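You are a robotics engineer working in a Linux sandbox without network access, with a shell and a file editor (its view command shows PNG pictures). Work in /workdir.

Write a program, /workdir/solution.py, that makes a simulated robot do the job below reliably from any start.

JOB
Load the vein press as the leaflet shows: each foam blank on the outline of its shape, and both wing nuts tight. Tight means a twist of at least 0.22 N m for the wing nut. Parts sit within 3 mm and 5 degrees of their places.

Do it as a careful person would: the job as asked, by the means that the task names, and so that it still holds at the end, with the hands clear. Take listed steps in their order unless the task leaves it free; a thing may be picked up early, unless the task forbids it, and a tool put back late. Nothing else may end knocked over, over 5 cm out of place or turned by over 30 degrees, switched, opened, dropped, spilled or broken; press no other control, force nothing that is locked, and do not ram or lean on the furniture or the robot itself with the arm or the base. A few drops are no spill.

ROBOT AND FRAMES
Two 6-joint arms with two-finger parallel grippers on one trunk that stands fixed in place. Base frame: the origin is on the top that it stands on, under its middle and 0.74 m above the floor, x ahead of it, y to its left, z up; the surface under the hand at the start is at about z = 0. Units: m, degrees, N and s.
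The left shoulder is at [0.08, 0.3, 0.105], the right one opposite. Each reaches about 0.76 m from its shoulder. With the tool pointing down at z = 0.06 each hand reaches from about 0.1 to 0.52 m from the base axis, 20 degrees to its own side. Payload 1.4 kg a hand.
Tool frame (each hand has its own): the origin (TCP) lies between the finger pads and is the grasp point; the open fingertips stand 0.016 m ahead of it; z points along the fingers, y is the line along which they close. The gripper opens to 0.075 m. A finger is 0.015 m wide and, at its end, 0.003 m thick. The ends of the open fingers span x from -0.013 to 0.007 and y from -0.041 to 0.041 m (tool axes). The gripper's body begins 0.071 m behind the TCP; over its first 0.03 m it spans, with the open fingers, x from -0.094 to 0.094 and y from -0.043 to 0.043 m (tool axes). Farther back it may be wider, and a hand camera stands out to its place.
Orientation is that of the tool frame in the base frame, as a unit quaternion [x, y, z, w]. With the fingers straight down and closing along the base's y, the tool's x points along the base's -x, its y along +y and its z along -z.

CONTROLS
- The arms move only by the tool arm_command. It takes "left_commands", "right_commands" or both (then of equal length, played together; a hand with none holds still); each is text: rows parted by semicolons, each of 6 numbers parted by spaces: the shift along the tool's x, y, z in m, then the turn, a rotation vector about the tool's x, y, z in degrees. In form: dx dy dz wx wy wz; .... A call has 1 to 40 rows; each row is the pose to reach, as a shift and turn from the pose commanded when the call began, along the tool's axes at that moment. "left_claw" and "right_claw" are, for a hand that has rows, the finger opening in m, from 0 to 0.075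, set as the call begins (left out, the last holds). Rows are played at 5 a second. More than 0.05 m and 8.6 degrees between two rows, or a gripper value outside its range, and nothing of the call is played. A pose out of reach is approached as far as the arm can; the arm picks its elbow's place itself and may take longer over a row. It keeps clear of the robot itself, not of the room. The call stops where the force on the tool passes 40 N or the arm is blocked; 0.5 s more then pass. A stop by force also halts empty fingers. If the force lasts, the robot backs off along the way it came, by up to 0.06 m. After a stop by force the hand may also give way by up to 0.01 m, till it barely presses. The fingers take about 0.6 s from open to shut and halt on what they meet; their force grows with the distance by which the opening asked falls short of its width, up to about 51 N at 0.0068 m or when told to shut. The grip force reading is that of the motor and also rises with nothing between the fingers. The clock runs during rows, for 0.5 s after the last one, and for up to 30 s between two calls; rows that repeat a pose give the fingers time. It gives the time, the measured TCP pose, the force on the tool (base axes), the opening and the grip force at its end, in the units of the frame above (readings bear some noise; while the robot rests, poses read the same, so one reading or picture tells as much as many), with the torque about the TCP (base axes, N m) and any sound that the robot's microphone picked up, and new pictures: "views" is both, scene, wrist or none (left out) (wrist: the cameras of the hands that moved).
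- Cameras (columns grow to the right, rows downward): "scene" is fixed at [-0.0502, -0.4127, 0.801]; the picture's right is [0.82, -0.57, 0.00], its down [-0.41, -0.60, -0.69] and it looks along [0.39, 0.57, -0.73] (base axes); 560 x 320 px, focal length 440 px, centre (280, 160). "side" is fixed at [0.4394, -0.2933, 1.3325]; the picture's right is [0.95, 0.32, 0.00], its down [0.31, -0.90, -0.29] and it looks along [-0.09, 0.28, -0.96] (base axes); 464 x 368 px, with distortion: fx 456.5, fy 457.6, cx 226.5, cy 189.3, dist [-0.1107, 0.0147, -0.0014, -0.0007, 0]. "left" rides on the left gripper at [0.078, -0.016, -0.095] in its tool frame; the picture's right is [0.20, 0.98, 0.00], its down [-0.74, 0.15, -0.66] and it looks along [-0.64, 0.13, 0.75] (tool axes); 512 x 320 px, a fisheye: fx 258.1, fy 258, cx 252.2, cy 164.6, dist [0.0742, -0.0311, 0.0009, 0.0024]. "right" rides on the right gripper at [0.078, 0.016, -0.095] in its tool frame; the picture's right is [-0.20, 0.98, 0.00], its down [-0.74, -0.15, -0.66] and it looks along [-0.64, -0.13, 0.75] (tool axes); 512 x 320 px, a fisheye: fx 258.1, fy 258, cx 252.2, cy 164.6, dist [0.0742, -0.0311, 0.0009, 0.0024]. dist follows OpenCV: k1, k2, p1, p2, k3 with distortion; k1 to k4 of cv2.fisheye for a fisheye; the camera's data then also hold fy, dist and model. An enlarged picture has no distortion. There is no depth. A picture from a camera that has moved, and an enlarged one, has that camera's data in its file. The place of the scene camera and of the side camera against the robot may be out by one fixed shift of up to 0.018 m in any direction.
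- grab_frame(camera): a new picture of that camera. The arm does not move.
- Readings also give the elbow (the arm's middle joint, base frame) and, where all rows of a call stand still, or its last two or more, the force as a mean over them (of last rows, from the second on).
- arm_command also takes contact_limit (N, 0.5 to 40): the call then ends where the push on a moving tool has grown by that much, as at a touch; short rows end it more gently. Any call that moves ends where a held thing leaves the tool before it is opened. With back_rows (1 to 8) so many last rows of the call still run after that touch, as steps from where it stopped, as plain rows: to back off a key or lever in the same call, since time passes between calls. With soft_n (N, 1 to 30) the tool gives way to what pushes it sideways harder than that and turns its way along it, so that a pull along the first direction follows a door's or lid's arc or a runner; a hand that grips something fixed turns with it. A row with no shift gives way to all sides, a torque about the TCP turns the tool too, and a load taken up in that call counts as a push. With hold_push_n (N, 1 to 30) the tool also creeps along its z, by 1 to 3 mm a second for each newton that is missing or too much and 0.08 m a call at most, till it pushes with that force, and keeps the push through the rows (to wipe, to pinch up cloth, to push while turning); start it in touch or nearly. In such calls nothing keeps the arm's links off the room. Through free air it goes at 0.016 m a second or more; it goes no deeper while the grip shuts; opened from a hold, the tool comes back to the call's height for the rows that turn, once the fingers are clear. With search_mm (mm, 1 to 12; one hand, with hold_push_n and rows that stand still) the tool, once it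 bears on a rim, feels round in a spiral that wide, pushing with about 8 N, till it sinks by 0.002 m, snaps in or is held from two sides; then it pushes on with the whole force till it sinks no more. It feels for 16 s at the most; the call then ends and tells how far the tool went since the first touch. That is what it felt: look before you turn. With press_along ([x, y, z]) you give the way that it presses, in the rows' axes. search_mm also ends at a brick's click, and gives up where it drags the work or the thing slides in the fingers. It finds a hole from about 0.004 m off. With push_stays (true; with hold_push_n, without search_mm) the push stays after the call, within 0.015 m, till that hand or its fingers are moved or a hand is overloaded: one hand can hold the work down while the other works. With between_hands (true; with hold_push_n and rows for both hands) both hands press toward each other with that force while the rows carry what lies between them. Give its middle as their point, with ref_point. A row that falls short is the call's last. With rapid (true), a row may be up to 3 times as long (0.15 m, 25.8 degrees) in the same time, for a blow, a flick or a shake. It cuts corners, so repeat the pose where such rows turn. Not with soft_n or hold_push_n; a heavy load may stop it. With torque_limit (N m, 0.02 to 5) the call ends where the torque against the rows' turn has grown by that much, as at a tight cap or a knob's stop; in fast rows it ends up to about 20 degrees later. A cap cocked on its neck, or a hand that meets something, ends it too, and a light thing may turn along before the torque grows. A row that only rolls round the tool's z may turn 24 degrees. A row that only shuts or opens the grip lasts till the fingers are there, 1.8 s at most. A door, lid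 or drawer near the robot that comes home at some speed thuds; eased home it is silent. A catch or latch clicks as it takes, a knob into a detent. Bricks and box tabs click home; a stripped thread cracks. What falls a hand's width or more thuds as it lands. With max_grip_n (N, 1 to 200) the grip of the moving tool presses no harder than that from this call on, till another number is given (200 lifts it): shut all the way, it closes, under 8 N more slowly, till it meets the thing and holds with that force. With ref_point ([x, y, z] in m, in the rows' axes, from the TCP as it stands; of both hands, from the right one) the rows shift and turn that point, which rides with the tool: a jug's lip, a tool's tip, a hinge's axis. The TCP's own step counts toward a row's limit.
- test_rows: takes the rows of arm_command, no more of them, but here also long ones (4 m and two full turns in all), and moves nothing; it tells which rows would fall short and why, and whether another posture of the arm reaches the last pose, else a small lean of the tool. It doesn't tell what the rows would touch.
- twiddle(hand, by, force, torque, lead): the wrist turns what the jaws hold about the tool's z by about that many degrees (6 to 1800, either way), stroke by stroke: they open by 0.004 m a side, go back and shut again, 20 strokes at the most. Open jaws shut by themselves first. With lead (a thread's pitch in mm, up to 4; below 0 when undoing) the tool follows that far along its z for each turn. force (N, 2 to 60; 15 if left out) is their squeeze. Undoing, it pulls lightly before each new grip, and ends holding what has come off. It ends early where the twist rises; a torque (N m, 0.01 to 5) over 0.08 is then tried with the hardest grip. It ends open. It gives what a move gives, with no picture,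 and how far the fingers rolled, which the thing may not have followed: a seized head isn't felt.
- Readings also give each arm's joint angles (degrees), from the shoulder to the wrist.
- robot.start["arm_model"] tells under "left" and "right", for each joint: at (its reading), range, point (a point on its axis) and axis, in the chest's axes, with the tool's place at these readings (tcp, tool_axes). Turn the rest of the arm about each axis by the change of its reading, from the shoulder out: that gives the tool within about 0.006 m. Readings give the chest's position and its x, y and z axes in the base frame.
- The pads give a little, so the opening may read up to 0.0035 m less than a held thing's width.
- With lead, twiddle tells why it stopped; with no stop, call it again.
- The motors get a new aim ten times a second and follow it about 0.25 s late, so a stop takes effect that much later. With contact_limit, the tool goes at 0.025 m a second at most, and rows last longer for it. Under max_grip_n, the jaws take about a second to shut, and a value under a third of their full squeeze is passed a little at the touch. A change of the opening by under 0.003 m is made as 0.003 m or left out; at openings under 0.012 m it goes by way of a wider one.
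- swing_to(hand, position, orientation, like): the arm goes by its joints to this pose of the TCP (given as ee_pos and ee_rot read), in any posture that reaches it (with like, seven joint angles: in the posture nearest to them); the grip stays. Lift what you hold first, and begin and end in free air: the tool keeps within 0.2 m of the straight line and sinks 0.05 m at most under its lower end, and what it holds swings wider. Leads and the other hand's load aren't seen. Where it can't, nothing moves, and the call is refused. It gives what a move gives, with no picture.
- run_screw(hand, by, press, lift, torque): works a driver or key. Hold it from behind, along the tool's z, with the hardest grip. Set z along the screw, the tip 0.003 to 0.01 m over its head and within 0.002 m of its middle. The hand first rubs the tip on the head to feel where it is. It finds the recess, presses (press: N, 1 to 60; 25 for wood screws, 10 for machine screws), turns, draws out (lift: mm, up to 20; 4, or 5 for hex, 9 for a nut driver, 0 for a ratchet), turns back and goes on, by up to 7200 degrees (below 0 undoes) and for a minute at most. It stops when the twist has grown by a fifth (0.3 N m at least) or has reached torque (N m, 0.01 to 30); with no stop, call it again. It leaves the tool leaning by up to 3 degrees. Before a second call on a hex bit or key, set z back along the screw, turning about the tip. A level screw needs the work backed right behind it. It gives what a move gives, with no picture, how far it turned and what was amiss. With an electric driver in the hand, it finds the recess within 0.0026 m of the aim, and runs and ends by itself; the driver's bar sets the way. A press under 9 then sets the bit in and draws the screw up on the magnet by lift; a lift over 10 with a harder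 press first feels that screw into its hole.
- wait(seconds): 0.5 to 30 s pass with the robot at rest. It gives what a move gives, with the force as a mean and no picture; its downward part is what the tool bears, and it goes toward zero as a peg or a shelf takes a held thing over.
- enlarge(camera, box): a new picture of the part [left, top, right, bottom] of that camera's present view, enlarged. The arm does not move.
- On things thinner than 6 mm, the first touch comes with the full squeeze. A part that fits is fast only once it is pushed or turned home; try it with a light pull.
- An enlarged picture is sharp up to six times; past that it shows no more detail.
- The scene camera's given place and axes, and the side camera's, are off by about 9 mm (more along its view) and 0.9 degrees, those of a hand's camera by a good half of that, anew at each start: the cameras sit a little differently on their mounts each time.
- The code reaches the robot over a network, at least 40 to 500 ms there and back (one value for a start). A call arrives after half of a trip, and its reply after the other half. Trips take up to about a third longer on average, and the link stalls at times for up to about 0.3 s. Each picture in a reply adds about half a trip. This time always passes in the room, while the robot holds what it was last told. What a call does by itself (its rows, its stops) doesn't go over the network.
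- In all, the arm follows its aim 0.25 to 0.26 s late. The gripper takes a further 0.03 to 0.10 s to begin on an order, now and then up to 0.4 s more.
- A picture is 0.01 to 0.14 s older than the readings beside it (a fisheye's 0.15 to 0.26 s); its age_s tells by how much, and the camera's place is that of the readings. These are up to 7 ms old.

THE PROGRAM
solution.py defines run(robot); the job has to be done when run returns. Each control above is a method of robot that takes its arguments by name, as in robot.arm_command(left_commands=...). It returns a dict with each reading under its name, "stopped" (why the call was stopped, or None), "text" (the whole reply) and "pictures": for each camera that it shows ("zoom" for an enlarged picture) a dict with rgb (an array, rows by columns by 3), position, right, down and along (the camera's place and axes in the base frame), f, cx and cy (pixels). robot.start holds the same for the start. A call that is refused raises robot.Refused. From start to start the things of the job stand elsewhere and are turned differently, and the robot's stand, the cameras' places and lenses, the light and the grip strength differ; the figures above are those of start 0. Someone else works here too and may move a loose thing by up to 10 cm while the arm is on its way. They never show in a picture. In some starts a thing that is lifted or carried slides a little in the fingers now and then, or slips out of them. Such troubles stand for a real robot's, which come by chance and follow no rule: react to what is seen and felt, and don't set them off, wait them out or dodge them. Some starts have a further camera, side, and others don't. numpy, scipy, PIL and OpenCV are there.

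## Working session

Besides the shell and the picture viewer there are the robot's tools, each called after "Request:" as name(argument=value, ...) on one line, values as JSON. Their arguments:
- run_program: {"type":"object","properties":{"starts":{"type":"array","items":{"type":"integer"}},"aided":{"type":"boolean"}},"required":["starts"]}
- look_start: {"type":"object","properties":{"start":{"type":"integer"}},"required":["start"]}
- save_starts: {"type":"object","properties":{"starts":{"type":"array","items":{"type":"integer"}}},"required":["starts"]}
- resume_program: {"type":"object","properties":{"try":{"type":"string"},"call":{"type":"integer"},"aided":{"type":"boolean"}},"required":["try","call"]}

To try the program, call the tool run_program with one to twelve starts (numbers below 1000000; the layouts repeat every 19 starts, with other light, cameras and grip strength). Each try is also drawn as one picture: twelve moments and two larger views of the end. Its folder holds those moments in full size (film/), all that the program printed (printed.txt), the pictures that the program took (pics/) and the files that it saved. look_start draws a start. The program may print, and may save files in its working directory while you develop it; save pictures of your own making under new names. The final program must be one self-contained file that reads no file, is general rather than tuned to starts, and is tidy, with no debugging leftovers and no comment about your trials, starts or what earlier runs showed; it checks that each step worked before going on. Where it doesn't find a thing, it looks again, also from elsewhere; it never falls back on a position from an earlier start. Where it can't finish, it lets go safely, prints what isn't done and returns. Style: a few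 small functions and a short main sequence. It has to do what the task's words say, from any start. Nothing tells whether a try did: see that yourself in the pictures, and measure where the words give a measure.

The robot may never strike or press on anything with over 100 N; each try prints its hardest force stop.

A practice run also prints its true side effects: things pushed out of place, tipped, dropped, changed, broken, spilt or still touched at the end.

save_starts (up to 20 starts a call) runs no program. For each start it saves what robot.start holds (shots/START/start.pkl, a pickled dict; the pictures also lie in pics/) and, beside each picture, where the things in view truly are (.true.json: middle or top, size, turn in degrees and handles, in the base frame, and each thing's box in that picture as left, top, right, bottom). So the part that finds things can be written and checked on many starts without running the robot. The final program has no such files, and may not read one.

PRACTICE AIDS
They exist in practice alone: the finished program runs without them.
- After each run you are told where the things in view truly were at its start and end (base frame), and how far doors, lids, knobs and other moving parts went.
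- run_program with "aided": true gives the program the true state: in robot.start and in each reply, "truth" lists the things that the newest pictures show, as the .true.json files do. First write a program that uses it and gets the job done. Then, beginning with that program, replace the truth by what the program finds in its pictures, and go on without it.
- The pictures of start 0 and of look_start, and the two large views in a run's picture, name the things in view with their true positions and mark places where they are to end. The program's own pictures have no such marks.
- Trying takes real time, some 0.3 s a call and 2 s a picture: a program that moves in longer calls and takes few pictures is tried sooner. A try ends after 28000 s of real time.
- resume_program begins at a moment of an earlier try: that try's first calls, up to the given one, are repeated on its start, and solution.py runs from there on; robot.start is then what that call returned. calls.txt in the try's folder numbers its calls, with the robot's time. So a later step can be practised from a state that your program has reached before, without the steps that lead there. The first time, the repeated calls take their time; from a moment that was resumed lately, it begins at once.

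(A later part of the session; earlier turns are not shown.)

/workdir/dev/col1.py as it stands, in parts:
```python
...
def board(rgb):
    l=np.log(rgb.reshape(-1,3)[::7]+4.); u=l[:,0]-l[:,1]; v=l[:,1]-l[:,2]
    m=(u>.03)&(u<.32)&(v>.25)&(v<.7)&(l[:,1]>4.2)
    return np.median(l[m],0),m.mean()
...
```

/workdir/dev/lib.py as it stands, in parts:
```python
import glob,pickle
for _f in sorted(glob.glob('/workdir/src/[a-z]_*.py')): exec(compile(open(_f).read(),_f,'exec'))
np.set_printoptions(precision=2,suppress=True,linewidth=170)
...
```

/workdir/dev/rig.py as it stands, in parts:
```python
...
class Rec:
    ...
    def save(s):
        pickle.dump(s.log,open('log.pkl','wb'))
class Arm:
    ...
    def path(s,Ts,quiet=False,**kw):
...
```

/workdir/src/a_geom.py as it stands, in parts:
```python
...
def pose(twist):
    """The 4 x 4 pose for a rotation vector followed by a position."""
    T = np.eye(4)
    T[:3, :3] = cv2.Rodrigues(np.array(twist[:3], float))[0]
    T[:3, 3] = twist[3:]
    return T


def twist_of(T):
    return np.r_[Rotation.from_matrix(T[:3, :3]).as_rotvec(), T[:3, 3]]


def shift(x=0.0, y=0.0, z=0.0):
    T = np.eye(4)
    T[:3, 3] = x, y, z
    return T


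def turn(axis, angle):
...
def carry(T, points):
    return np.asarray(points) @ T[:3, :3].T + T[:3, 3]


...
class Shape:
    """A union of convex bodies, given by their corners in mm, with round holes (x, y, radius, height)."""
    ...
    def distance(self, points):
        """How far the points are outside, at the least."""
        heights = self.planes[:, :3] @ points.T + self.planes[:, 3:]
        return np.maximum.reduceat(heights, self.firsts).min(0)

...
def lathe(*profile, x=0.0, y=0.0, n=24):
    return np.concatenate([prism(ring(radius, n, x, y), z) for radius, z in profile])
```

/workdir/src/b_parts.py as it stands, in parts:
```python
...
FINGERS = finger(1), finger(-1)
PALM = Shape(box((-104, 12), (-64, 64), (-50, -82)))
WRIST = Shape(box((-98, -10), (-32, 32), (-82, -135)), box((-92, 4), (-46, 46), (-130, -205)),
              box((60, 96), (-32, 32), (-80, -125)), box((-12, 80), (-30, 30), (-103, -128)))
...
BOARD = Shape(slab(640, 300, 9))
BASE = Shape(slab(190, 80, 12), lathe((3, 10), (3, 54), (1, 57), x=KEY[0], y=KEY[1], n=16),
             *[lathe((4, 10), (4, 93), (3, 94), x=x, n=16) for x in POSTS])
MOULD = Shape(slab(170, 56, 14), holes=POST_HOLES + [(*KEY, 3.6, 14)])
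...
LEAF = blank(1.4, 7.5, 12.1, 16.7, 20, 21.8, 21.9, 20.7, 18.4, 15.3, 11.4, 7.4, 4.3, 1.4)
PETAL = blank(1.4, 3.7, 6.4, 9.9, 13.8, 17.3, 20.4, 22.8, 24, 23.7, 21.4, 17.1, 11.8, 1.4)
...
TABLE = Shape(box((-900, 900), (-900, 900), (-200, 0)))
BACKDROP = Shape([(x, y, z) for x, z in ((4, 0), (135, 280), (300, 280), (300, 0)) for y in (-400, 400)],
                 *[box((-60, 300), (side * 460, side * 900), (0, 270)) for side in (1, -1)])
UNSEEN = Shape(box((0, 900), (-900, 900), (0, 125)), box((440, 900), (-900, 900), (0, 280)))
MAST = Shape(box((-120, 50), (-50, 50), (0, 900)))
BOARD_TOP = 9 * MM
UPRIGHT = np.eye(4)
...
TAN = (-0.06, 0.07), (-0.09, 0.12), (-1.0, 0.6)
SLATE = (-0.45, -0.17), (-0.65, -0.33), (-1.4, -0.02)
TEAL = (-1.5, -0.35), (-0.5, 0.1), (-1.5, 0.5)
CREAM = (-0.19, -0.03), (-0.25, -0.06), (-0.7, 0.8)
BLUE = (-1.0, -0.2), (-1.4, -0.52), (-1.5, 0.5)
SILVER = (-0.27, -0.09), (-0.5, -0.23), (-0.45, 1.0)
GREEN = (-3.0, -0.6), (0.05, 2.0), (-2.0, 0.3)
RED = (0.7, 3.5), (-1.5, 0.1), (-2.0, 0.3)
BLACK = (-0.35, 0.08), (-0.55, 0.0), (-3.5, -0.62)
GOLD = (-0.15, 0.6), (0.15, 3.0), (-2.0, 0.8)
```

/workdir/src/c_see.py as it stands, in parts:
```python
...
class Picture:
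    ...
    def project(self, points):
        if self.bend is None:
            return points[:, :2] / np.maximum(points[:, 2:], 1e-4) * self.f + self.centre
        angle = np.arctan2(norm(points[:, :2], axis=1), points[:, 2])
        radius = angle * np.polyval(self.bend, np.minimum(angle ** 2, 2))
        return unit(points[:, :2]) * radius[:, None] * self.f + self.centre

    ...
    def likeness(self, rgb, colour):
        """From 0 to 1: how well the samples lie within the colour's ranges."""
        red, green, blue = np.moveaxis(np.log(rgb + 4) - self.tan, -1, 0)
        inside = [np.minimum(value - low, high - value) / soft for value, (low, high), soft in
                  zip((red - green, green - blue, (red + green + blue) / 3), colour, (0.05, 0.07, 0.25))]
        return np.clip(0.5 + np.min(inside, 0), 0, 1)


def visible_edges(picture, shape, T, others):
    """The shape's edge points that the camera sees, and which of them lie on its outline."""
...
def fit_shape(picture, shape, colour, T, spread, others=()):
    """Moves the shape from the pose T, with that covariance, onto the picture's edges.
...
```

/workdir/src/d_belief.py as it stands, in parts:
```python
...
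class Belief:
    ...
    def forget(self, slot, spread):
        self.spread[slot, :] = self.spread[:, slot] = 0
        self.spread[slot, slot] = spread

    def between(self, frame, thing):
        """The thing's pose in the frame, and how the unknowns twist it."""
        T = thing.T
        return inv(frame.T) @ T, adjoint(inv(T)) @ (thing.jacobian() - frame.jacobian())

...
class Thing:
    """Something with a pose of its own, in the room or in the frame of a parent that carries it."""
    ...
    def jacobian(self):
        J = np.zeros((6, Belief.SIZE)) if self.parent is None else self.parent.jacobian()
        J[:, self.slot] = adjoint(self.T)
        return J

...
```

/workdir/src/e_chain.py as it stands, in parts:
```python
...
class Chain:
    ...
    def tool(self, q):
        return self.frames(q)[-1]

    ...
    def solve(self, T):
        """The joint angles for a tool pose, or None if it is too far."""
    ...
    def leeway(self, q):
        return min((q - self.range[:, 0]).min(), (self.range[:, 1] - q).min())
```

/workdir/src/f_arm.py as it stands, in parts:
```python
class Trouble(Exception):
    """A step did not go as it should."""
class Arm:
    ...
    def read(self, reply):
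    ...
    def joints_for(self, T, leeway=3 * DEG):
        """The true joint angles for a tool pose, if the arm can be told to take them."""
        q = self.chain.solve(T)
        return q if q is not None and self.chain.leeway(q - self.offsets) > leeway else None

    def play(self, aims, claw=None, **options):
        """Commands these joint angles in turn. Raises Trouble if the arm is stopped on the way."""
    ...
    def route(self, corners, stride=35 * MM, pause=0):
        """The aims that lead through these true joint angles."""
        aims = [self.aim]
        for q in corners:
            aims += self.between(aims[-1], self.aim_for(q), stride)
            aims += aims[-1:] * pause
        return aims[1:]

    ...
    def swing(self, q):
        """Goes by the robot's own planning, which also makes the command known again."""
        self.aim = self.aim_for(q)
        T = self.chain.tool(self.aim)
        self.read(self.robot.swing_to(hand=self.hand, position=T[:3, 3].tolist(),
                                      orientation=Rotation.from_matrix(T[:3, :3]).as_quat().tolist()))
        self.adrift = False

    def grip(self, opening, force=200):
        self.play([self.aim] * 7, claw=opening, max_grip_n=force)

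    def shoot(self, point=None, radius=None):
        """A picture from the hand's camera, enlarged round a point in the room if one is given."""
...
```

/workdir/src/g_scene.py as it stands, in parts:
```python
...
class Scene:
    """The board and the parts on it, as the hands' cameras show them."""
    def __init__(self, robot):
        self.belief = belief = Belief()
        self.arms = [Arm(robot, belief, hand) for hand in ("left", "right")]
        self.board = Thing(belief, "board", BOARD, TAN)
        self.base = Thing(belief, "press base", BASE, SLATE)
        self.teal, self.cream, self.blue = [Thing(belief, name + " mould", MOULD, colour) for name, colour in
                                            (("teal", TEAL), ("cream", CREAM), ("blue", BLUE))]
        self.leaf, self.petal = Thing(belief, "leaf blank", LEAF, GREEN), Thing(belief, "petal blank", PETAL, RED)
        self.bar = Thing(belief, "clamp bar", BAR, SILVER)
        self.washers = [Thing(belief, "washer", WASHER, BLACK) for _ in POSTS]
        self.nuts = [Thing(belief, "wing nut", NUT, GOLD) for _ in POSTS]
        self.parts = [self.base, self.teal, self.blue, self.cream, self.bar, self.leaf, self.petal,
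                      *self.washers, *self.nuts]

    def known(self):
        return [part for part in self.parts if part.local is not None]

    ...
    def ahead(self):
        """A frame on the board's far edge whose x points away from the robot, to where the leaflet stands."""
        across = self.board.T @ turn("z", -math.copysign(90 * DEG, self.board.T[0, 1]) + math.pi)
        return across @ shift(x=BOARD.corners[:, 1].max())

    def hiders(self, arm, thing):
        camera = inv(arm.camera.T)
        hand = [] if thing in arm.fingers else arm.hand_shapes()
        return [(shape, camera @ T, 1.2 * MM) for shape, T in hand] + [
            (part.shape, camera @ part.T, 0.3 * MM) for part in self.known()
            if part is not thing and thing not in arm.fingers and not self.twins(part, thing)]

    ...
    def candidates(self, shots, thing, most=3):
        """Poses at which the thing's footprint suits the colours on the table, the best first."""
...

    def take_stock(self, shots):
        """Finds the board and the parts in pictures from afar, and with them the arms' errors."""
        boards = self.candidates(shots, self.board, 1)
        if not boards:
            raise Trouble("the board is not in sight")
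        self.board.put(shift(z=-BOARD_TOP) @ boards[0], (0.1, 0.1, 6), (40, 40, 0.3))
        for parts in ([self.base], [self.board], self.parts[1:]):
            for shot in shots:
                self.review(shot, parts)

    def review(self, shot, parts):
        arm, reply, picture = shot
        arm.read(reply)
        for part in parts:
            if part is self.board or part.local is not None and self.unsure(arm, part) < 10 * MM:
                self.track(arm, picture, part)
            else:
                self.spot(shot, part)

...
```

View /tmp/v.png

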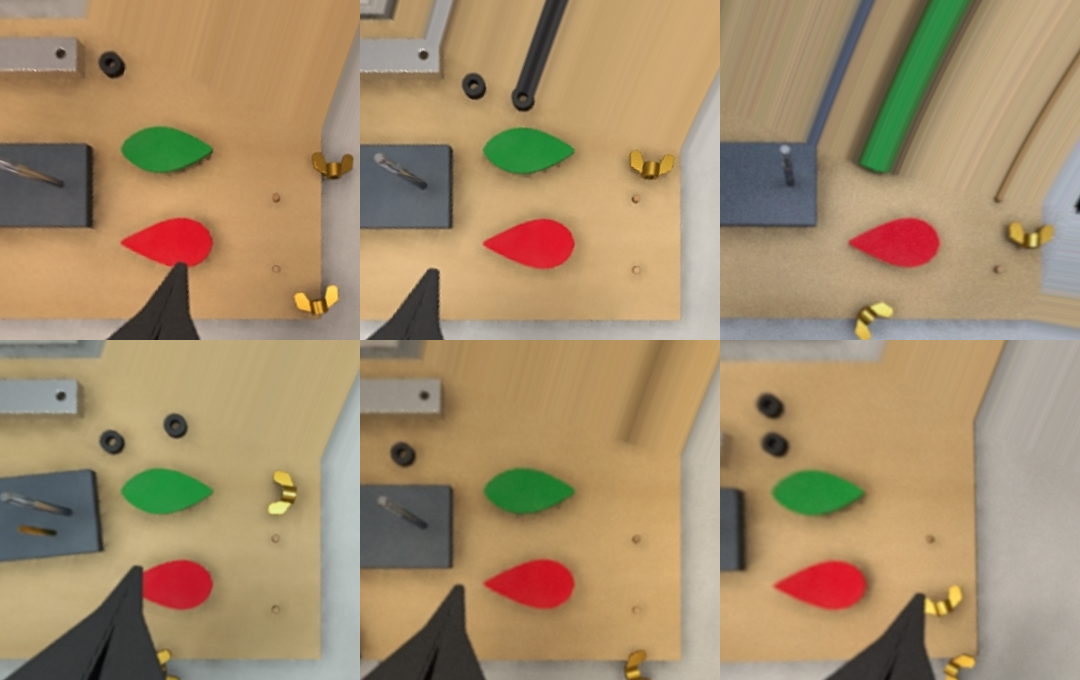

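```bash
cd /workdir; python3 - <<'E'
s=open('src/g_scene.py').read()
a=s.index('    def take_stock'); b=s.index('    def review')
s=s[:a]+'''    def take_stock(self, shots):
        """Finds the board and the parts in pictures from afar, and with them the arms' errors."""
        for parts in ([self.base], [self.board, *self.parts[1:]]):
            boards = self.candidates(shots, self.board, 1)
            if not boards:
                raise Trouble("the board is not in sight")
            self.board.put(shift(z=-BOARD_TOP) @ boards[0], (0.1, 0.1, 4), (20, 20, 0.3))
            for part, shot in itertools.product(parts, shots):
                self.review(shot, [part])

'''+s[b:]
s=s.replace('''        self.board = Thing(belief, "board", BOARD, TAN)
''','''        self.dice = np.random.default_rng(0)
        self.board = Thing(belief, "board", BOARD, TAN)
''')
open('src/g_scene.py','w').write(s)
s=open('src/b_parts.py').read()
s=s.replace('''UNSEEN =''','''PEGS = Shape(*[lathe((4, 9), (4, 17), x=x, y=-275, n=8) for x in (-179, -249)],
             *[box((x - 12, x + 12), (-200, -140), (9, 17)) for x in (-130, -224)])
UNSEEN =''')
open('src/b_parts.py','w').write(s)
E
cat > src/h_move.py <<'E'


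# ---------------------------------------------------------------- getting about

def gap(one, T, other, place):
    """How far two shapes are apart, at the least."""
    T = inv(place) @ T
    apart = other.distance(carry(T, [one.middle]))[0] - one.radius
    if apart > 30 * MM:
        return apart
    return min(other.distance(carry(T, one.cloud)).min(), one.distance(carry(inv(T), other.cloud)).min())


def clear(shapes, T, obstacles, margin):
    return all(gap(shape, T @ at, *obstacle) > margin for shape, at in shapes for obstacle in obstacles)


def hand(opening):
    return [(FINGERS[0], shift(y=opening / 2)), (FINGERS[1], shift(y=-opening / 2)), (PALM, UPRIGHT), (WRIST, UPRIGHT)]


def ground(scene):
    """What the fingertips may touch: the table, the board and what has been put on the posts."""
    return [(TABLE, UPRIGHT), (BOARD, scene.board.T), (BASE, scene.base.T)] + [
        (part.shape, part.T) for part in scene.known() if part.parent is scene.base]


def clutter(scene, but=None):
    """What has to be given a berth."""
    return [(MAST, UPRIGHT), (BACKDROP, scene.ahead()), (PEGS, scene.ahead())] + [
        (part.shape, part.T) for part in scene.known() if part.parent is None and part is not but]


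def obstacles(scene):
    if scene.base.local is None:
        return [(MAST, UPRIGHT), (UNSEEN, UPRIGHT)]
    return ground(scene) + clutter(scene)


def load(scene, arm):
    return [(part.shape, part.local) for part in scene.known() if part.parent is arm]


def parked(arm):
    side = arm.chain.side
    return arm.chain.solve(shift(0.26, side * 0.38, 0.2) @ turn("z", side * 25 * DEG) @ DOWN @ turn("y", -25 * DEG))


def drive(scene, arm, goal, opening=None):
    """Takes the arm to these joint angles, over the top of whatever is in the way."""
    if arm.adrift:
        arm.swing(arm.q + arm.offsets)
    here, others = arm.q + arm.offsets, obstacles(scene)
    shapes = hand(max(arm.opening, opening or 0)) + load(scene, arm)
    ends = [arm.chain.tool(q)[:3, 3] for q in (here, goal)]

    def passable(corners):
        for first, last in zip([here] + corners, corners):
            for q in arm.between(first, last, 25 * MM):
                T = arm.chain.tool(q)
                margin = min(25 * MM, 4 * MM + 0.25 * norm(ends - T[:3, 3], axis=1).min())
                if arm.chain.leeway(q - arm.offsets) < 1.5 * DEG or not clear(shapes, T, others, margin):
                    return False
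        return True

    lifts = [np.array([0, -0.7, -0.5, 0.3, 0, 0]) * degrees * DEG for degrees in (8, 16, 26, 40)]
    ways = [[goal]] + [[here + lift, goal + lift, goal] for lift in lifts] + [
        [here + lift, parked(arm), goal + lift, goal] for lift in lifts]
    way = next(filter(passable, ways), None)
    if way is None:
        raise Trouble("no free way for the %s arm" % arm.hand)
    aims = arm.route(way, 45 * MM)
    arm.play(aims + aims[-1:] * 2, claw=opening)


def travel(scene, arm, T, opening=None):
    """Takes the tool to the pose T, with the other arm out of the way."""
    goal = arm.joints_for(T, 2 * DEG)
    if goal is None:
        raise Trouble("out of reach")
    for other in scene.arms:
        if other is not arm:
            park(scene, other)
    drive(scene, arm, goal, opening)


def park(scene, arm):
    if norm(arm.q + arm.offsets - parked(arm)) > 15 * DEG:
        drive(scene, arm, parked(arm))


def vantage(scene, arm, point, distance):
    """A tool pose from which the camera looks steeply down on the point, or None."""
    mount, others, options = inv(arm.camera.local), obstacles(scene), []
    for yaw, pitch, roll in scene.dice.uniform((-180, -35, -35), (180, 35, 35), (600, 3)) * DEG:
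        T = shift(*point) @ turn("z", yaw) @ DOWN @ turn("x", pitch) @ turn("y", roll) @ shift(z=-distance) @ turn(
            "x", -17 * DEG) @ mount
        if arm.joints_for(T, 7 * DEG) is not None and T[1, 3] * arm.chain.side > -0.12:
            options.append((math.hypot(pitch, roll), T))
    options.sort(key=lambda option: option[0])
    return next((T for _, T in options if clear(hand(0.075) + load(scene, arm), T, others, 30 * MM)), None)


def glance(scene, arm, point, distance, opening=None):
    """Takes a wide picture of the point from a good place. Gives it as a shot, or None if there is no such place."""
    T = vantage(scene, arm, point, distance)
    if T is None:
        return None
    travel(scene, arm, T, opening)
    return arm, arm.reply, arm.shoot()


def measure_fingers(scene, arm):
    """Finds how the camera sits on the hand, from the fingers at two openings."""
    for opening in (0.075, 0.045):
        arm.grip(opening)
        picture = arm.shoot(carry(arm.T, [0, 0, 0]), 0.055)
        for thing in arm.fingers:
            scene.track(arm, picture, thing)


def survey(scene):
    """Looks the table over with both hands."""
    shots = []
    for arm in scene.arms:
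        arm.swing(parked(arm))
    for arm, ys in zip(scene.arms[::-1], ((-0.25, -0.1, 0.05, 0.2), (-0.02, 0.1, 0.22, 0.34, 0.46))):
        for count, y in enumerate(ys):
            shots.append(glance(scene, arm, (0.28 + 0.07 * (count % 2), y, 0), 0.35, 0.0))
            if count == 1:
                measure_fingers(scene, arm)
    replies = [arm.reply for arm in scene.arms]
    scene.take_stock([shot for shot in shots if shot])
    for arm, reply in zip(scene.arms, replies):
        arm.read(reply)
E
cat > dev/harness.py <<'E'
"""Dev harness: loads src, records calls, saves overlays, compares with the truth."""
import glob,pickle,time,os,traceback,sys
for _f in sorted(glob.glob('/workdir/src/[a-z]_*.py')): exec(compile(open(_f).read(),_f,'exec'))
np.set_printoptions(precision=1,suppress=True,linewidth=170)
from PIL import Image
LOG=open('log.txt','w',buffering=1)
def say(*a): print(*a,file=LOG)
class Rec:
    def __init__(s,robot): s.r=robot;s.start=robot.start;s.Refused=robot.Refused;s.n=0;s.truth={};s.t=0;s.log=[];s.note(robot.start)
    def note(s,o):
        s.t=o.get('t',s.t)
        if o.get('truth'): s.fresh=o['truth']
    def __getattr__(s,n):
        if n.startswith('__'): raise AttributeError(n)
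        def f(**kw):
            o=getattr(s.r,n)(**kw); s.n+=1; s.note(o)
            if o.get('stopped') or n in('twiddle',): say('  #',s.n,n,o.get('stopped'),o['text'][:300].replace('\n',' | ') if n=='twiddle' else '')
            for k in o:
                if 'sound' in k or 'heard' in k: say('  #',s.n,k,o[k])
            return o
        return f
def overlay(pic,items,scale=1,gamma=1):
    im=cv2.resize((255*(pic.rgb/255)**gamma).astype(np.uint8),None,fx=scale,fy=scale,interpolation=cv2.INTER_CUBIC)
    for shape,T,others in items:
        e,o=visible_edges(pic,shape,T,others)
        if len(e):
            for (x,y),k in zip((pic.project(carry(T,e[:,0]))+.5)*scale-.5,o): cv2.circle(im,(int(x*8),int(y*8)),6,(0,255,255) if k else (255,0,255),-1,cv2.LINE_AA,3)
    return im
def Ttruth(t,part):
    T=turn('z',t['yaw']*DEG); T[:3,3]=t['centre']; return T@shift(*-part.shape.middle)
def truth_of(R,p):
    c=carry(p.T,p.shape.middle)
    ts=[t for t in getattr(R,'fresh',[]) if p.name.split()[-1 if p.name in('press base','board') else 0] in t['name'] and 'leaflet' not in t['name'] and 'yaw' in t]
    return min(ts,key=lambda t:norm(t['centre']-c)) if ts else None
def err(R,p):
    t=truth_of(R,p)
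    if t is None: return None
    d=(carry(p.T,p.shape.middle)-t['centre'])*1e3
    m=360 if p.shape in(BASE,MOULD,LEAF,PETAL) else 180
    return np.r_[d,(math.degrees(math.atan2(p.T[1,0],p.T[0,0]))-t['yaw']+m/2)%m-m/2]
_track=Scene.track
def track(self,arm,picture,thing,guess=None,enough=.6):
    before=inv(arm.camera.T)@thing.T
    q=_track(self,arm,picture,thing,guess,enough)
    if q is not None and thing.name!='finger' and getattr(self,'verbose',True):
        R=arm.robot; d=twist_of(inv(before)@inv(arm.camera.T)@thing.T)
        if picture.bend is None or q<.6 or norm(d[3:])>.004:
            say('   #%d %s %s %s q%.2f moved'%(R.n,arm.hand[0],'wide' if picture.bend is not None else 'zoom',thing.name,q),np.r_[d[:3]/DEG,d[3:]/MM],'err',err(R,thing))
    if getattr(self,'verbose',True) and thing.name!='finger':
        os.makedirs('ov',exist_ok=True)
        Image.fromarray(overlay(picture,[(p.shape,inv(arm.camera.T)@p.T,self.hiders(arm,p)) for p in (self.known() if picture.bend is None else [thing])])).save('ov/%04d.jpg'%arm.robot.n,quality=92)
    return q
Scene.track=track
def dump(scene,name):
    R=scene.arms[0].robot
    for a in scene.arms: a.robot=None
    shapes={id(v):k for k,v in globals().items() if isinstance(v,Shape)}; shapes.update({id(f):('FINGERS',i) for i,f in enumerate(FINGERS)})
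    shapes.update({id(globals()[k]):k for k in 'TAN SLATE TEAL CREAM BLUE SILVER GREEN RED BLACK GOLD'.split()})
    class P(pickle.Pickler):
        def persistent_id(s,o): return shapes.get(id(o))
    with open('%s.pkl'%name,'wb') as f: P(f).dump((R.n,scene))
    for a in scene.arms: a.robot=R
    say('== checkpoint',name,'call',R.n,'t',R.t)
def restore(R,path):
    class U(pickle.Unpickler):
        def persistent_load(s,k): return FINGERS[k[1]] if isinstance(k,tuple) else globals()[k]
    R.n,scene=U(open(path,'rb')).load()
    for a in scene.arms: a.robot=R
    return scene
def stock(scene):
    R=scene.arms[0].robot
    say('offsets',[a.errors[:6]/DEG for a in scene.arms])
    for p in [scene.board]+scene.parts: say('  ',p.name,None if p.local is None else (np.round(p.T[:3,3]*1e3),round(math.degrees(math.atan2(p.T[1,0],p.T[0,0]))),round(p.keyed,1)))
E
cat > solution.py <<'E'
import sys; sys.path.insert(0,'/workdir/dev')
from harness import *
import harness
def run(robot):
    R=Rec(robot); scene=Scene(R); scene.verbose=False
    ts=Scene.take_stock
    def take(self,shots):
        t0=time.time(); ts(self,shots); say('stock s',time.time()-t0)
        pickle.dump((robot.start,[(a.hand,r,p) for a,r,p in shots],[a.camera.local for a in scene.arms]),open('shots.pkl','wb'))
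        ims=[]
        for a,r,pic in shots:
            a.read(r); ims.append(overlay(pic,[(p.shape,inv(a.camera.T)@p.T,scene.hiders(a,p)) for p in scene.known()+[scene.board]]))
        W=Image.new('RGB',(1536,960))
        for k,i in enumerate(ims): W.paste(Image.fromarray(i),(512*(k%3),320*(k//3)))
        W.save('survey.jpg',quality=90)
    Scene.take_stock=take
    survey(scene); stock(scene); dump(scene,'survey')
E
```

```text
(no output)
```

Request:
run_program(starts=[21], aided=true)

```text
start 21: the program ran to its end; ended at 45 s after 25 calls; force stops 0; side effects: none; picture: runs/011_start21/film.png
truly, at the start (base frame, m): press base middle [0.33, 0.2, 0.056], turned -90.0 degrees; teal mould middle [0.365, 0.398, 0.016], turned 82.0 degrees; foam leaf blank middle [0.363, 0.029, 0.019], turned -90.0 degrees; cream mould middle [0.45, 0.415, 0.016], turned -90.0 degrees; foam petal blank middle [0.275, 0.03, 0.019], turned -90.0 degrees; blue mould middle [0.189, 0.428, 0.015], turned 21.0 degrees; clamp bar middle [0.455, 0.2, 0.016], turned -90.0 degrees; thick washer middle [0.45, 0.086, 0.014], turned -149.0 degrees; thick washer middle [0.45, -0.015, 0.014], turned 90.0 degrees; wing nut middle [0.219, -0.115, 0.018], turned 102.0 degrees; wing nut middle [0.353, -0.132, 0.008], turned 92.0 degrees; red plug middle [0.376, -0.309, 0.007], turned -90.0 degrees; red plug middle [0.376, -0.381, 0.007], turned -90.0 degrees; press work board middle [0.35, 0.2, 0.009], turned -90.0 degrees; red lead middle [0.267, -0.345, 0.003]; white plug middle [0.376, -0.458, 0.007], turned -90.0 degrees
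truly, at the end (base frame, m): press base middle [0.33, 0.2, 0.056], turned -90.0 degrees; teal mould middle [0.365, 0.398, 0.016], turned 82.0 degrees; foam leaf blank middle [0.363, 0.029, 0.019], turned -90.0 degrees; cream mould middle [0.45, 0.415, 0.016], turned -90.0 degrees; foam petal blank middle [0.275, 0.03, 0.019], turned -90.0 degrees; blue mould middle [0.189, 0.428, 0.015], turned 21.0 degrees; clamp bar middle [0.455, 0.2, 0.016], turned -90.0 degrees; thick washer middle [0.45, 0.086, 0.014], turned -149.0 degrees; thick washer middle [0.45, -0.015, 0.014], turned 90.0 degrees; wing nut middle [0.219, -0.115, 0.018], turned 102.0 degrees; wing nut middle [0.353, -0.132, 0.008], turned 92.0 degrees; red lead middle [0.267, -0.345, 0.003]; red plug middle [0.376, -0.381, 0.007], turned -90.0 degrees; red plug middle [0.376, -0.309, 0.007], turned -90.0 degrees; white plug middle [0.376, -0.458, 0.007], turned -90.0 degrees; press work board middle [0.35, 0.2, 0.009], turned -90.0 degrees
```

```bash
cd /workdir/runs/011_start21; cat log.txt; ls
```

```text
stock s 13.12736201286316
offsets [array([-0.1, -0.1, -0.9, -2.5,  0. ,  2.8]), array([-0.8,  0.6, -1. , -0.6,  1.5, -3. ])]
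   board (array([363., 194.,   0.]), 89, 0.0)
   press base (array([345., 194.,   9.]), -90, np.float32(1.7))
   teal mould (array([381., 393.,   9.]), 82, np.float32(1.2))
   blue mould (array([206., 425.,  10.]), 21, np.float32(0.6))
   cream mould (array([470., 431.,   9.]), -91, np.float32(0.4))
   clamp bar None
   leaf blank (array([377.,  24.,  18.]), -91, 0)
   petal blank (array([288.,  25.,  18.]), -91, 0)
   washer (array([463., -22.,   9.]), 0, 0)
   washer (array([463.,  80.,   9.]), 5, 0)
   wing nut (array([ 216., -124.,   13.]), 101, 0)
   wing nut (array([ 352., -138.,    8.]), 91, 0)
== checkpoint survey call 25 t 44.3
calls.txt
film
film.png
log.txt
pics
printed.txt
shots.pkl
solution.py
survey.jpg
survey.pkl
```

View /workdir/runs/011_start21/survey.jpg

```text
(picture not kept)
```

```bash
cd /workdir/dev; cat > off4.py <<'E'
import os; os.chdir('/tmp')
from harness import *
import json
Scene.track=sys.modules['harness']._track
class Fake:
    def __init__(s,st): s.start=st
def layout(s):
    th={}
    for f in glob.glob(f'/workdir/shots/{s%19}/pics/*.true.json'):
        for t in json.load(open(f))['things']: th[(t['name'],tuple(t['centre']))]=t
    return list(th.values())
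def loadshots(d):
    st,sh,cams=pickle.load(open(d+'/shots.pkl','rb')); R=Fake(st); S=Scene(R); A={a.hand:a for a in S.arms}
    R.fresh=layout(int(d.split('start')[-1]))
    for a,c in zip(S.arms,cams): a.camera.local=c; S.belief.forget(a.camera.slot,np.diag(np.r_[[.2*DEG]*3,[.5*MM]*3]**2))
    return R,S,[(A[h],r,p) for h,r,p in sh]
def sheet(ims,cols,out='/tmp/v.png'):
    w=max(i.shape[1] for i in ims);h=max(i.shape[0] for i in ims); W=Image.new('RGB',(w*min(cols,len(ims)),h*((len(ims)+cols-1)//cols)))
    for k,i in enumerate(ims): W.paste(Image.fromarray(i),(w*(k%cols),h*(k//cols)))
    W.save(out)
if __name__=='__main__':
    R,S,shots=loadshots('/workdir/runs/011_start21')
    S.take_stock(shots)
    J=S.base.jacobian()[3:]; print('base sd',np.sqrt(np.diag(S.belief.spread[S.base.slot,S.base.slot]))*1e3, err(R,S.base))
    for a in S.arms: print(np.sqrt(np.diag(S.belief.spread[a.slot,a.slot]))[:6]/DEG)
    ims=[]
    for k in (1,2,4,5):
        a,r,p=shots[k]; a.read(r)
        ims+= [np.uint8(np.dstack([p.likeness(p.rgb,c) for c in (SILVER,CREAM,TAN)])*255)]
        print(k,[np.round(T[:3,3]*1e3) for T in S.candidates([shots[k]],S.bar)],[np.round(T[:3,3]*1e3) for T in S.candidates([shots[k]],S.cream)])
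    sheet(ims,2)
E
python3 off4.py
```

```text
base sd [2.4 2.4 4.9 1.6 1.2 0.3] [14.1 -7.2  0.1 -0.6]
[0.3 0.3 0.3 0.3 0.3 0.4]
[0.2 0.3 0.5 0.4 0.2 0.4]
1 [array([526., -15.,   9.]), array([526.,  75.,   9.]), array([473., 186.,   9.])] []
2 [array([473., 200.,   9.]), array([529., 346.,   9.]), array([196.,  82.,   9.])] [array([470., 419.,   9.]), array([467., 330.,   9.])]
4 [array([473., 196.,   9.]), array([526., 109.,   9.]), array([196., 148.,   9.])] []
5 [array([196.,  71.,   9.]), array([362., 529.,   9.]), array([529., 470.,   9.])] [array([467., 409.,   9.])]
```

View /tmp/v.png

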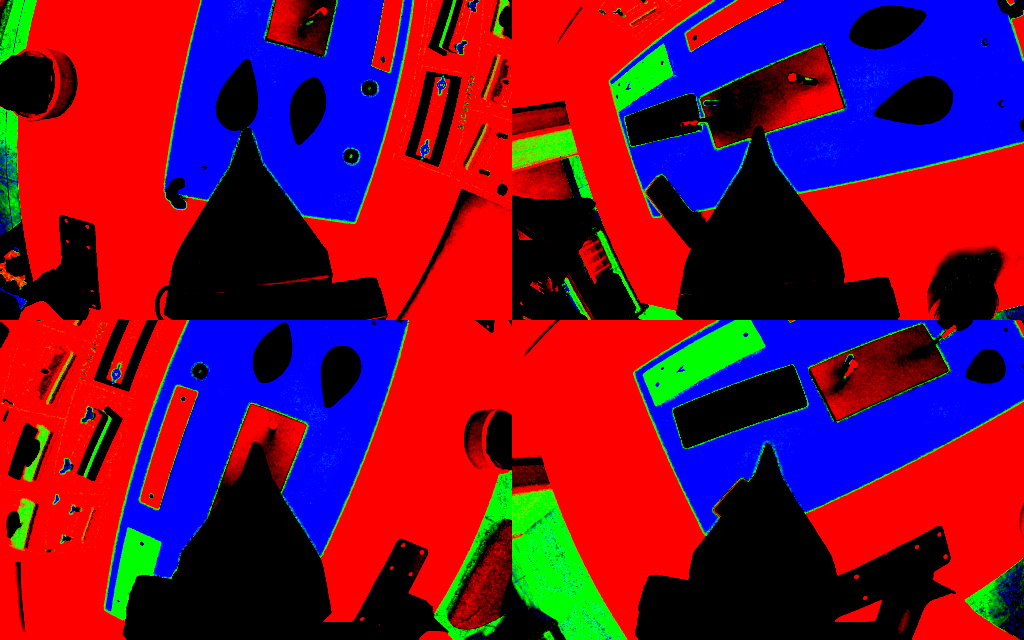

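```bash
cd /workdir/dev; cat > off5.py <<'E'
from off4 import *
from scipy.optimize import least_squares
R,S,shots=loadshots('/workdir/runs/011_start21')
S.take_stock(shots)
things=[S.base,S.teal,S.leaf,S.petal]
TT={p:Ttruth(truth_of(R,p),p) for p in things}
for p in (S.leaf,S.petal): TT[p][2,3]=.017
M=[]
for a,r,pic in shots:
    a.read(r)
    for p in things:
        f=fit_shape(pic,p.shape,p.colour,inv(a.camera.T)@p.T,np.diag([2*DEG]*3+[4*MM]*3)**2,S.hiders(a,p))
        if f and f[3]>.7: M.append((a,a.q.copy(),p,f[0],f[1],id(pic)))
ids=sorted({m[5] for m in M})
def res(x,free):
    o=[]
    for a,q,p,T,L,i in M:
        k=S.arms.index(a); j=ids.index(i)
        cam=a.chain.tool(q+x[6*k:6*k+6]*DEG+x[15+6*j:21+6*j]*Arm.PASSING)@a.camera.local
        G=shift(x[12]*MM,x[13]*MM)@turn('z',x[14]*DEG) if free else np.eye(4)
        w,V=np.linalg.eigh(L)
        o.append(np.sqrt(np.maximum(w,0))*(V.T@twist_of(inv(T)@inv(cam)@G@TT[p])))
    return np.concatenate(o+[x[15:],x[:12]/3,x[12:15]/50])
for free in (0,1):
    r=least_squares(res,np.zeros(15+6*len(ids)),args=(free,))
    print(free,'chi2',2*r.cost,'pass',(r.x[15:]**2).sum(),len(M)*6,r.x[:15]); print(r.x[15:].reshape(-1,6))
E
python3 off5.py
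```

```text
0 chi2 891.2514286595222 pass 163.81270941455878 126 [-1.7  0.6 -1.5 -0.3 -0.   1.   1.1  0.1  0.3 -1.1  1.8 -1.3 -0.  -0.   0. ]
[[-2.2  0.8 -2.6 -2.3  3.  -2.4]
 [ 0.4 -0.1  0.1  0.4 -0.4 -0. ]
 [ 0.1 -0.2 -0.3 -0.5  0.2  0.3]
 [-0.4  0.3  0.2  0.1  0.2 -0.2]
 [-2.7 -2.  -2.9  2.5  3.7 -3.5]
 [ 2.5  1.9  1.8  0.1 -4.9  3.3]
 [ 2.4 -0.7  3.7 -0.3 -1.7  2.6]]
1 chi2 598.8989869633153 pass 11.29140543608609 126 [ 0.7  0.5  0.1 -3.7 -0.6  2.4 -0.8 -0.7  1.4 -1.5  1.7 -1.6  8.4 -2.1 -1.5]
[[ 0.3  1.4 -0.1 -1.  -0.4  0.7]
 [-0.  -0.1 -0.   0.1  0.  -0. ]
 [-0.1 -0.2 -0.4 -0.3  0.3 -0.2]
 [ 0.1  0.3  0.5  0.1 -0.3  0.2]
 [-0.2 -1.6 -1.   1.2  0.1 -0. ]
 [-0.5  0.3  0.3  0.1  0.4 -0.1]
 [ 0.4 -0.1  0.8 -0.5 -0.1 -0.5]]
```

```bash
cd /workdir/dev; python3 - <<'E'
s=open('off5.py').read()
s=s.replace("@a.camera.local\n","@a.camera.local@pose(x[-12:][6*k:6*k+6]*np.r_[[DEG]*3,[MM]*3])\n").replace("[x[15:],x[:12]/3","[x[15:-12],x[-12:]/np.tile([1,1,1,5,5,5],2),x[:12]/3").replace("np.zeros(15+6*len(ids))","np.zeros(27+6*len(ids))").replace("(r.x[15:]**2)","(r.x[15:-12]**2)")
s+='''
st=R.start
for a in S.arms:
    sh=st['pictures'][a.hand]; a.read(st); m=shift(*sh['position']); m[:3,:3]=Rotation.from_matrix(np.array([sh['right'],sh['down'],sh['along']]).T).as_matrix()
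    print('mount vs given',twist_of(inv(inv(a.chain.tool(a.q))@m)@a.camera.local)/np.r_[[DEG]*3,[MM]*3], a.chain.foot*1e3,a.chain.links*1e3,a.chain.hand[:3,3]*1e3)
for i in ids: print([np.round(m[1]/DEG) for m in M if m[5]==i][0])
'''
open('off5.py','w').write(s)
E
python3 off5.py
```

```text
0 chi2 757.0655993056864 pass 69.60087022717661 126 [ 3.1  1.5 -0.8 -3.1  1.1  4.8  1.1  0.1  0.2 -0.9  1.9 -1.1  0.   0.   0. ]
[[-1.9  3.1 -1.6 -2.2  2.3 -1.8]
 [-1.  -2.5 -1.1  0.8  1.8 -1. ]
 [ 0.3 -0.   0.1  0.4 -0.2 -0.1]
 [-0.1 -0.3 -0.4 -0.4  0.3 -0. ]
 [-0.1  0.4  0.2 -0.   0.   0.1]
 [ 1.4  0.2  0.6  0.8 -2.9  1.9]
 [ 1.6 -0.8  2.1  0.5 -1.3  1. ]
 [ 1.  -0.8 -1.6  0.2 23.9 -0.9]
 [-0.   0.1 -0.1 -0.3 -1.3  0.1]]
1 chi2 581.6956618070622 pass 3.45684713792843 126 [-1.3  2.3 -0.7 -3.4 -1.  -0.4 -1.2 -0.2  0.4 -1.1  1.6 -1.8 11.9 -4.1 -1.2]
[[-0.1  0.7 -0.1 -0.   0.   0.4]
 [ 0.1 -0.7 -0.2  0.6  0.4 -0.1]
 [ 0.1 -0.1 -0.1 -0.1 -0.2  0. ]
 [-0.1 -0.1 -0.   0.1  0.3 -0.1]
 [-0.1  0.2  0.2 -0.  -0.   0. ]
 [-0.4 -0.1 -0.1 -0.   0.1 -0. ]
 [ 0.4  0.1  0.4 -0.7 -0.5 -0.4]
 [ 0.1  0.1 -0.6  7.8 -5.7 -4.5]
 [-0.2  0.1 -0.4  1.7 -0.8  0.4]]
mount vs given [-0.2 -0.1 -0.2 -1.1  3.1 -1. ] [ 60. 300. 105.] [ 20.  264.  252.3  74. ] [ 43.9  -0.  166.2]
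mount vs given [-0.5  0.3 -0.2  1.2 -0.1  7.5] [  60. -300.  105.] [ 20.  264.  252.2  74. ] [ 44.   -0.1 166.3]
[-62. -29. 112.  80.  69. 111.]
[-50. -25. 115.  79.  57.  91.]
[ 13. -10.  99.  75.  70. 105.]
[ 38.   4.  85.  75.  67. 108.]
[ 75.  25.  65.  68. 116. -94.]
[ 27.  -1.  93.  75.  61. 104.]
[  4. -10. 103.  73.  61. 103.]
```

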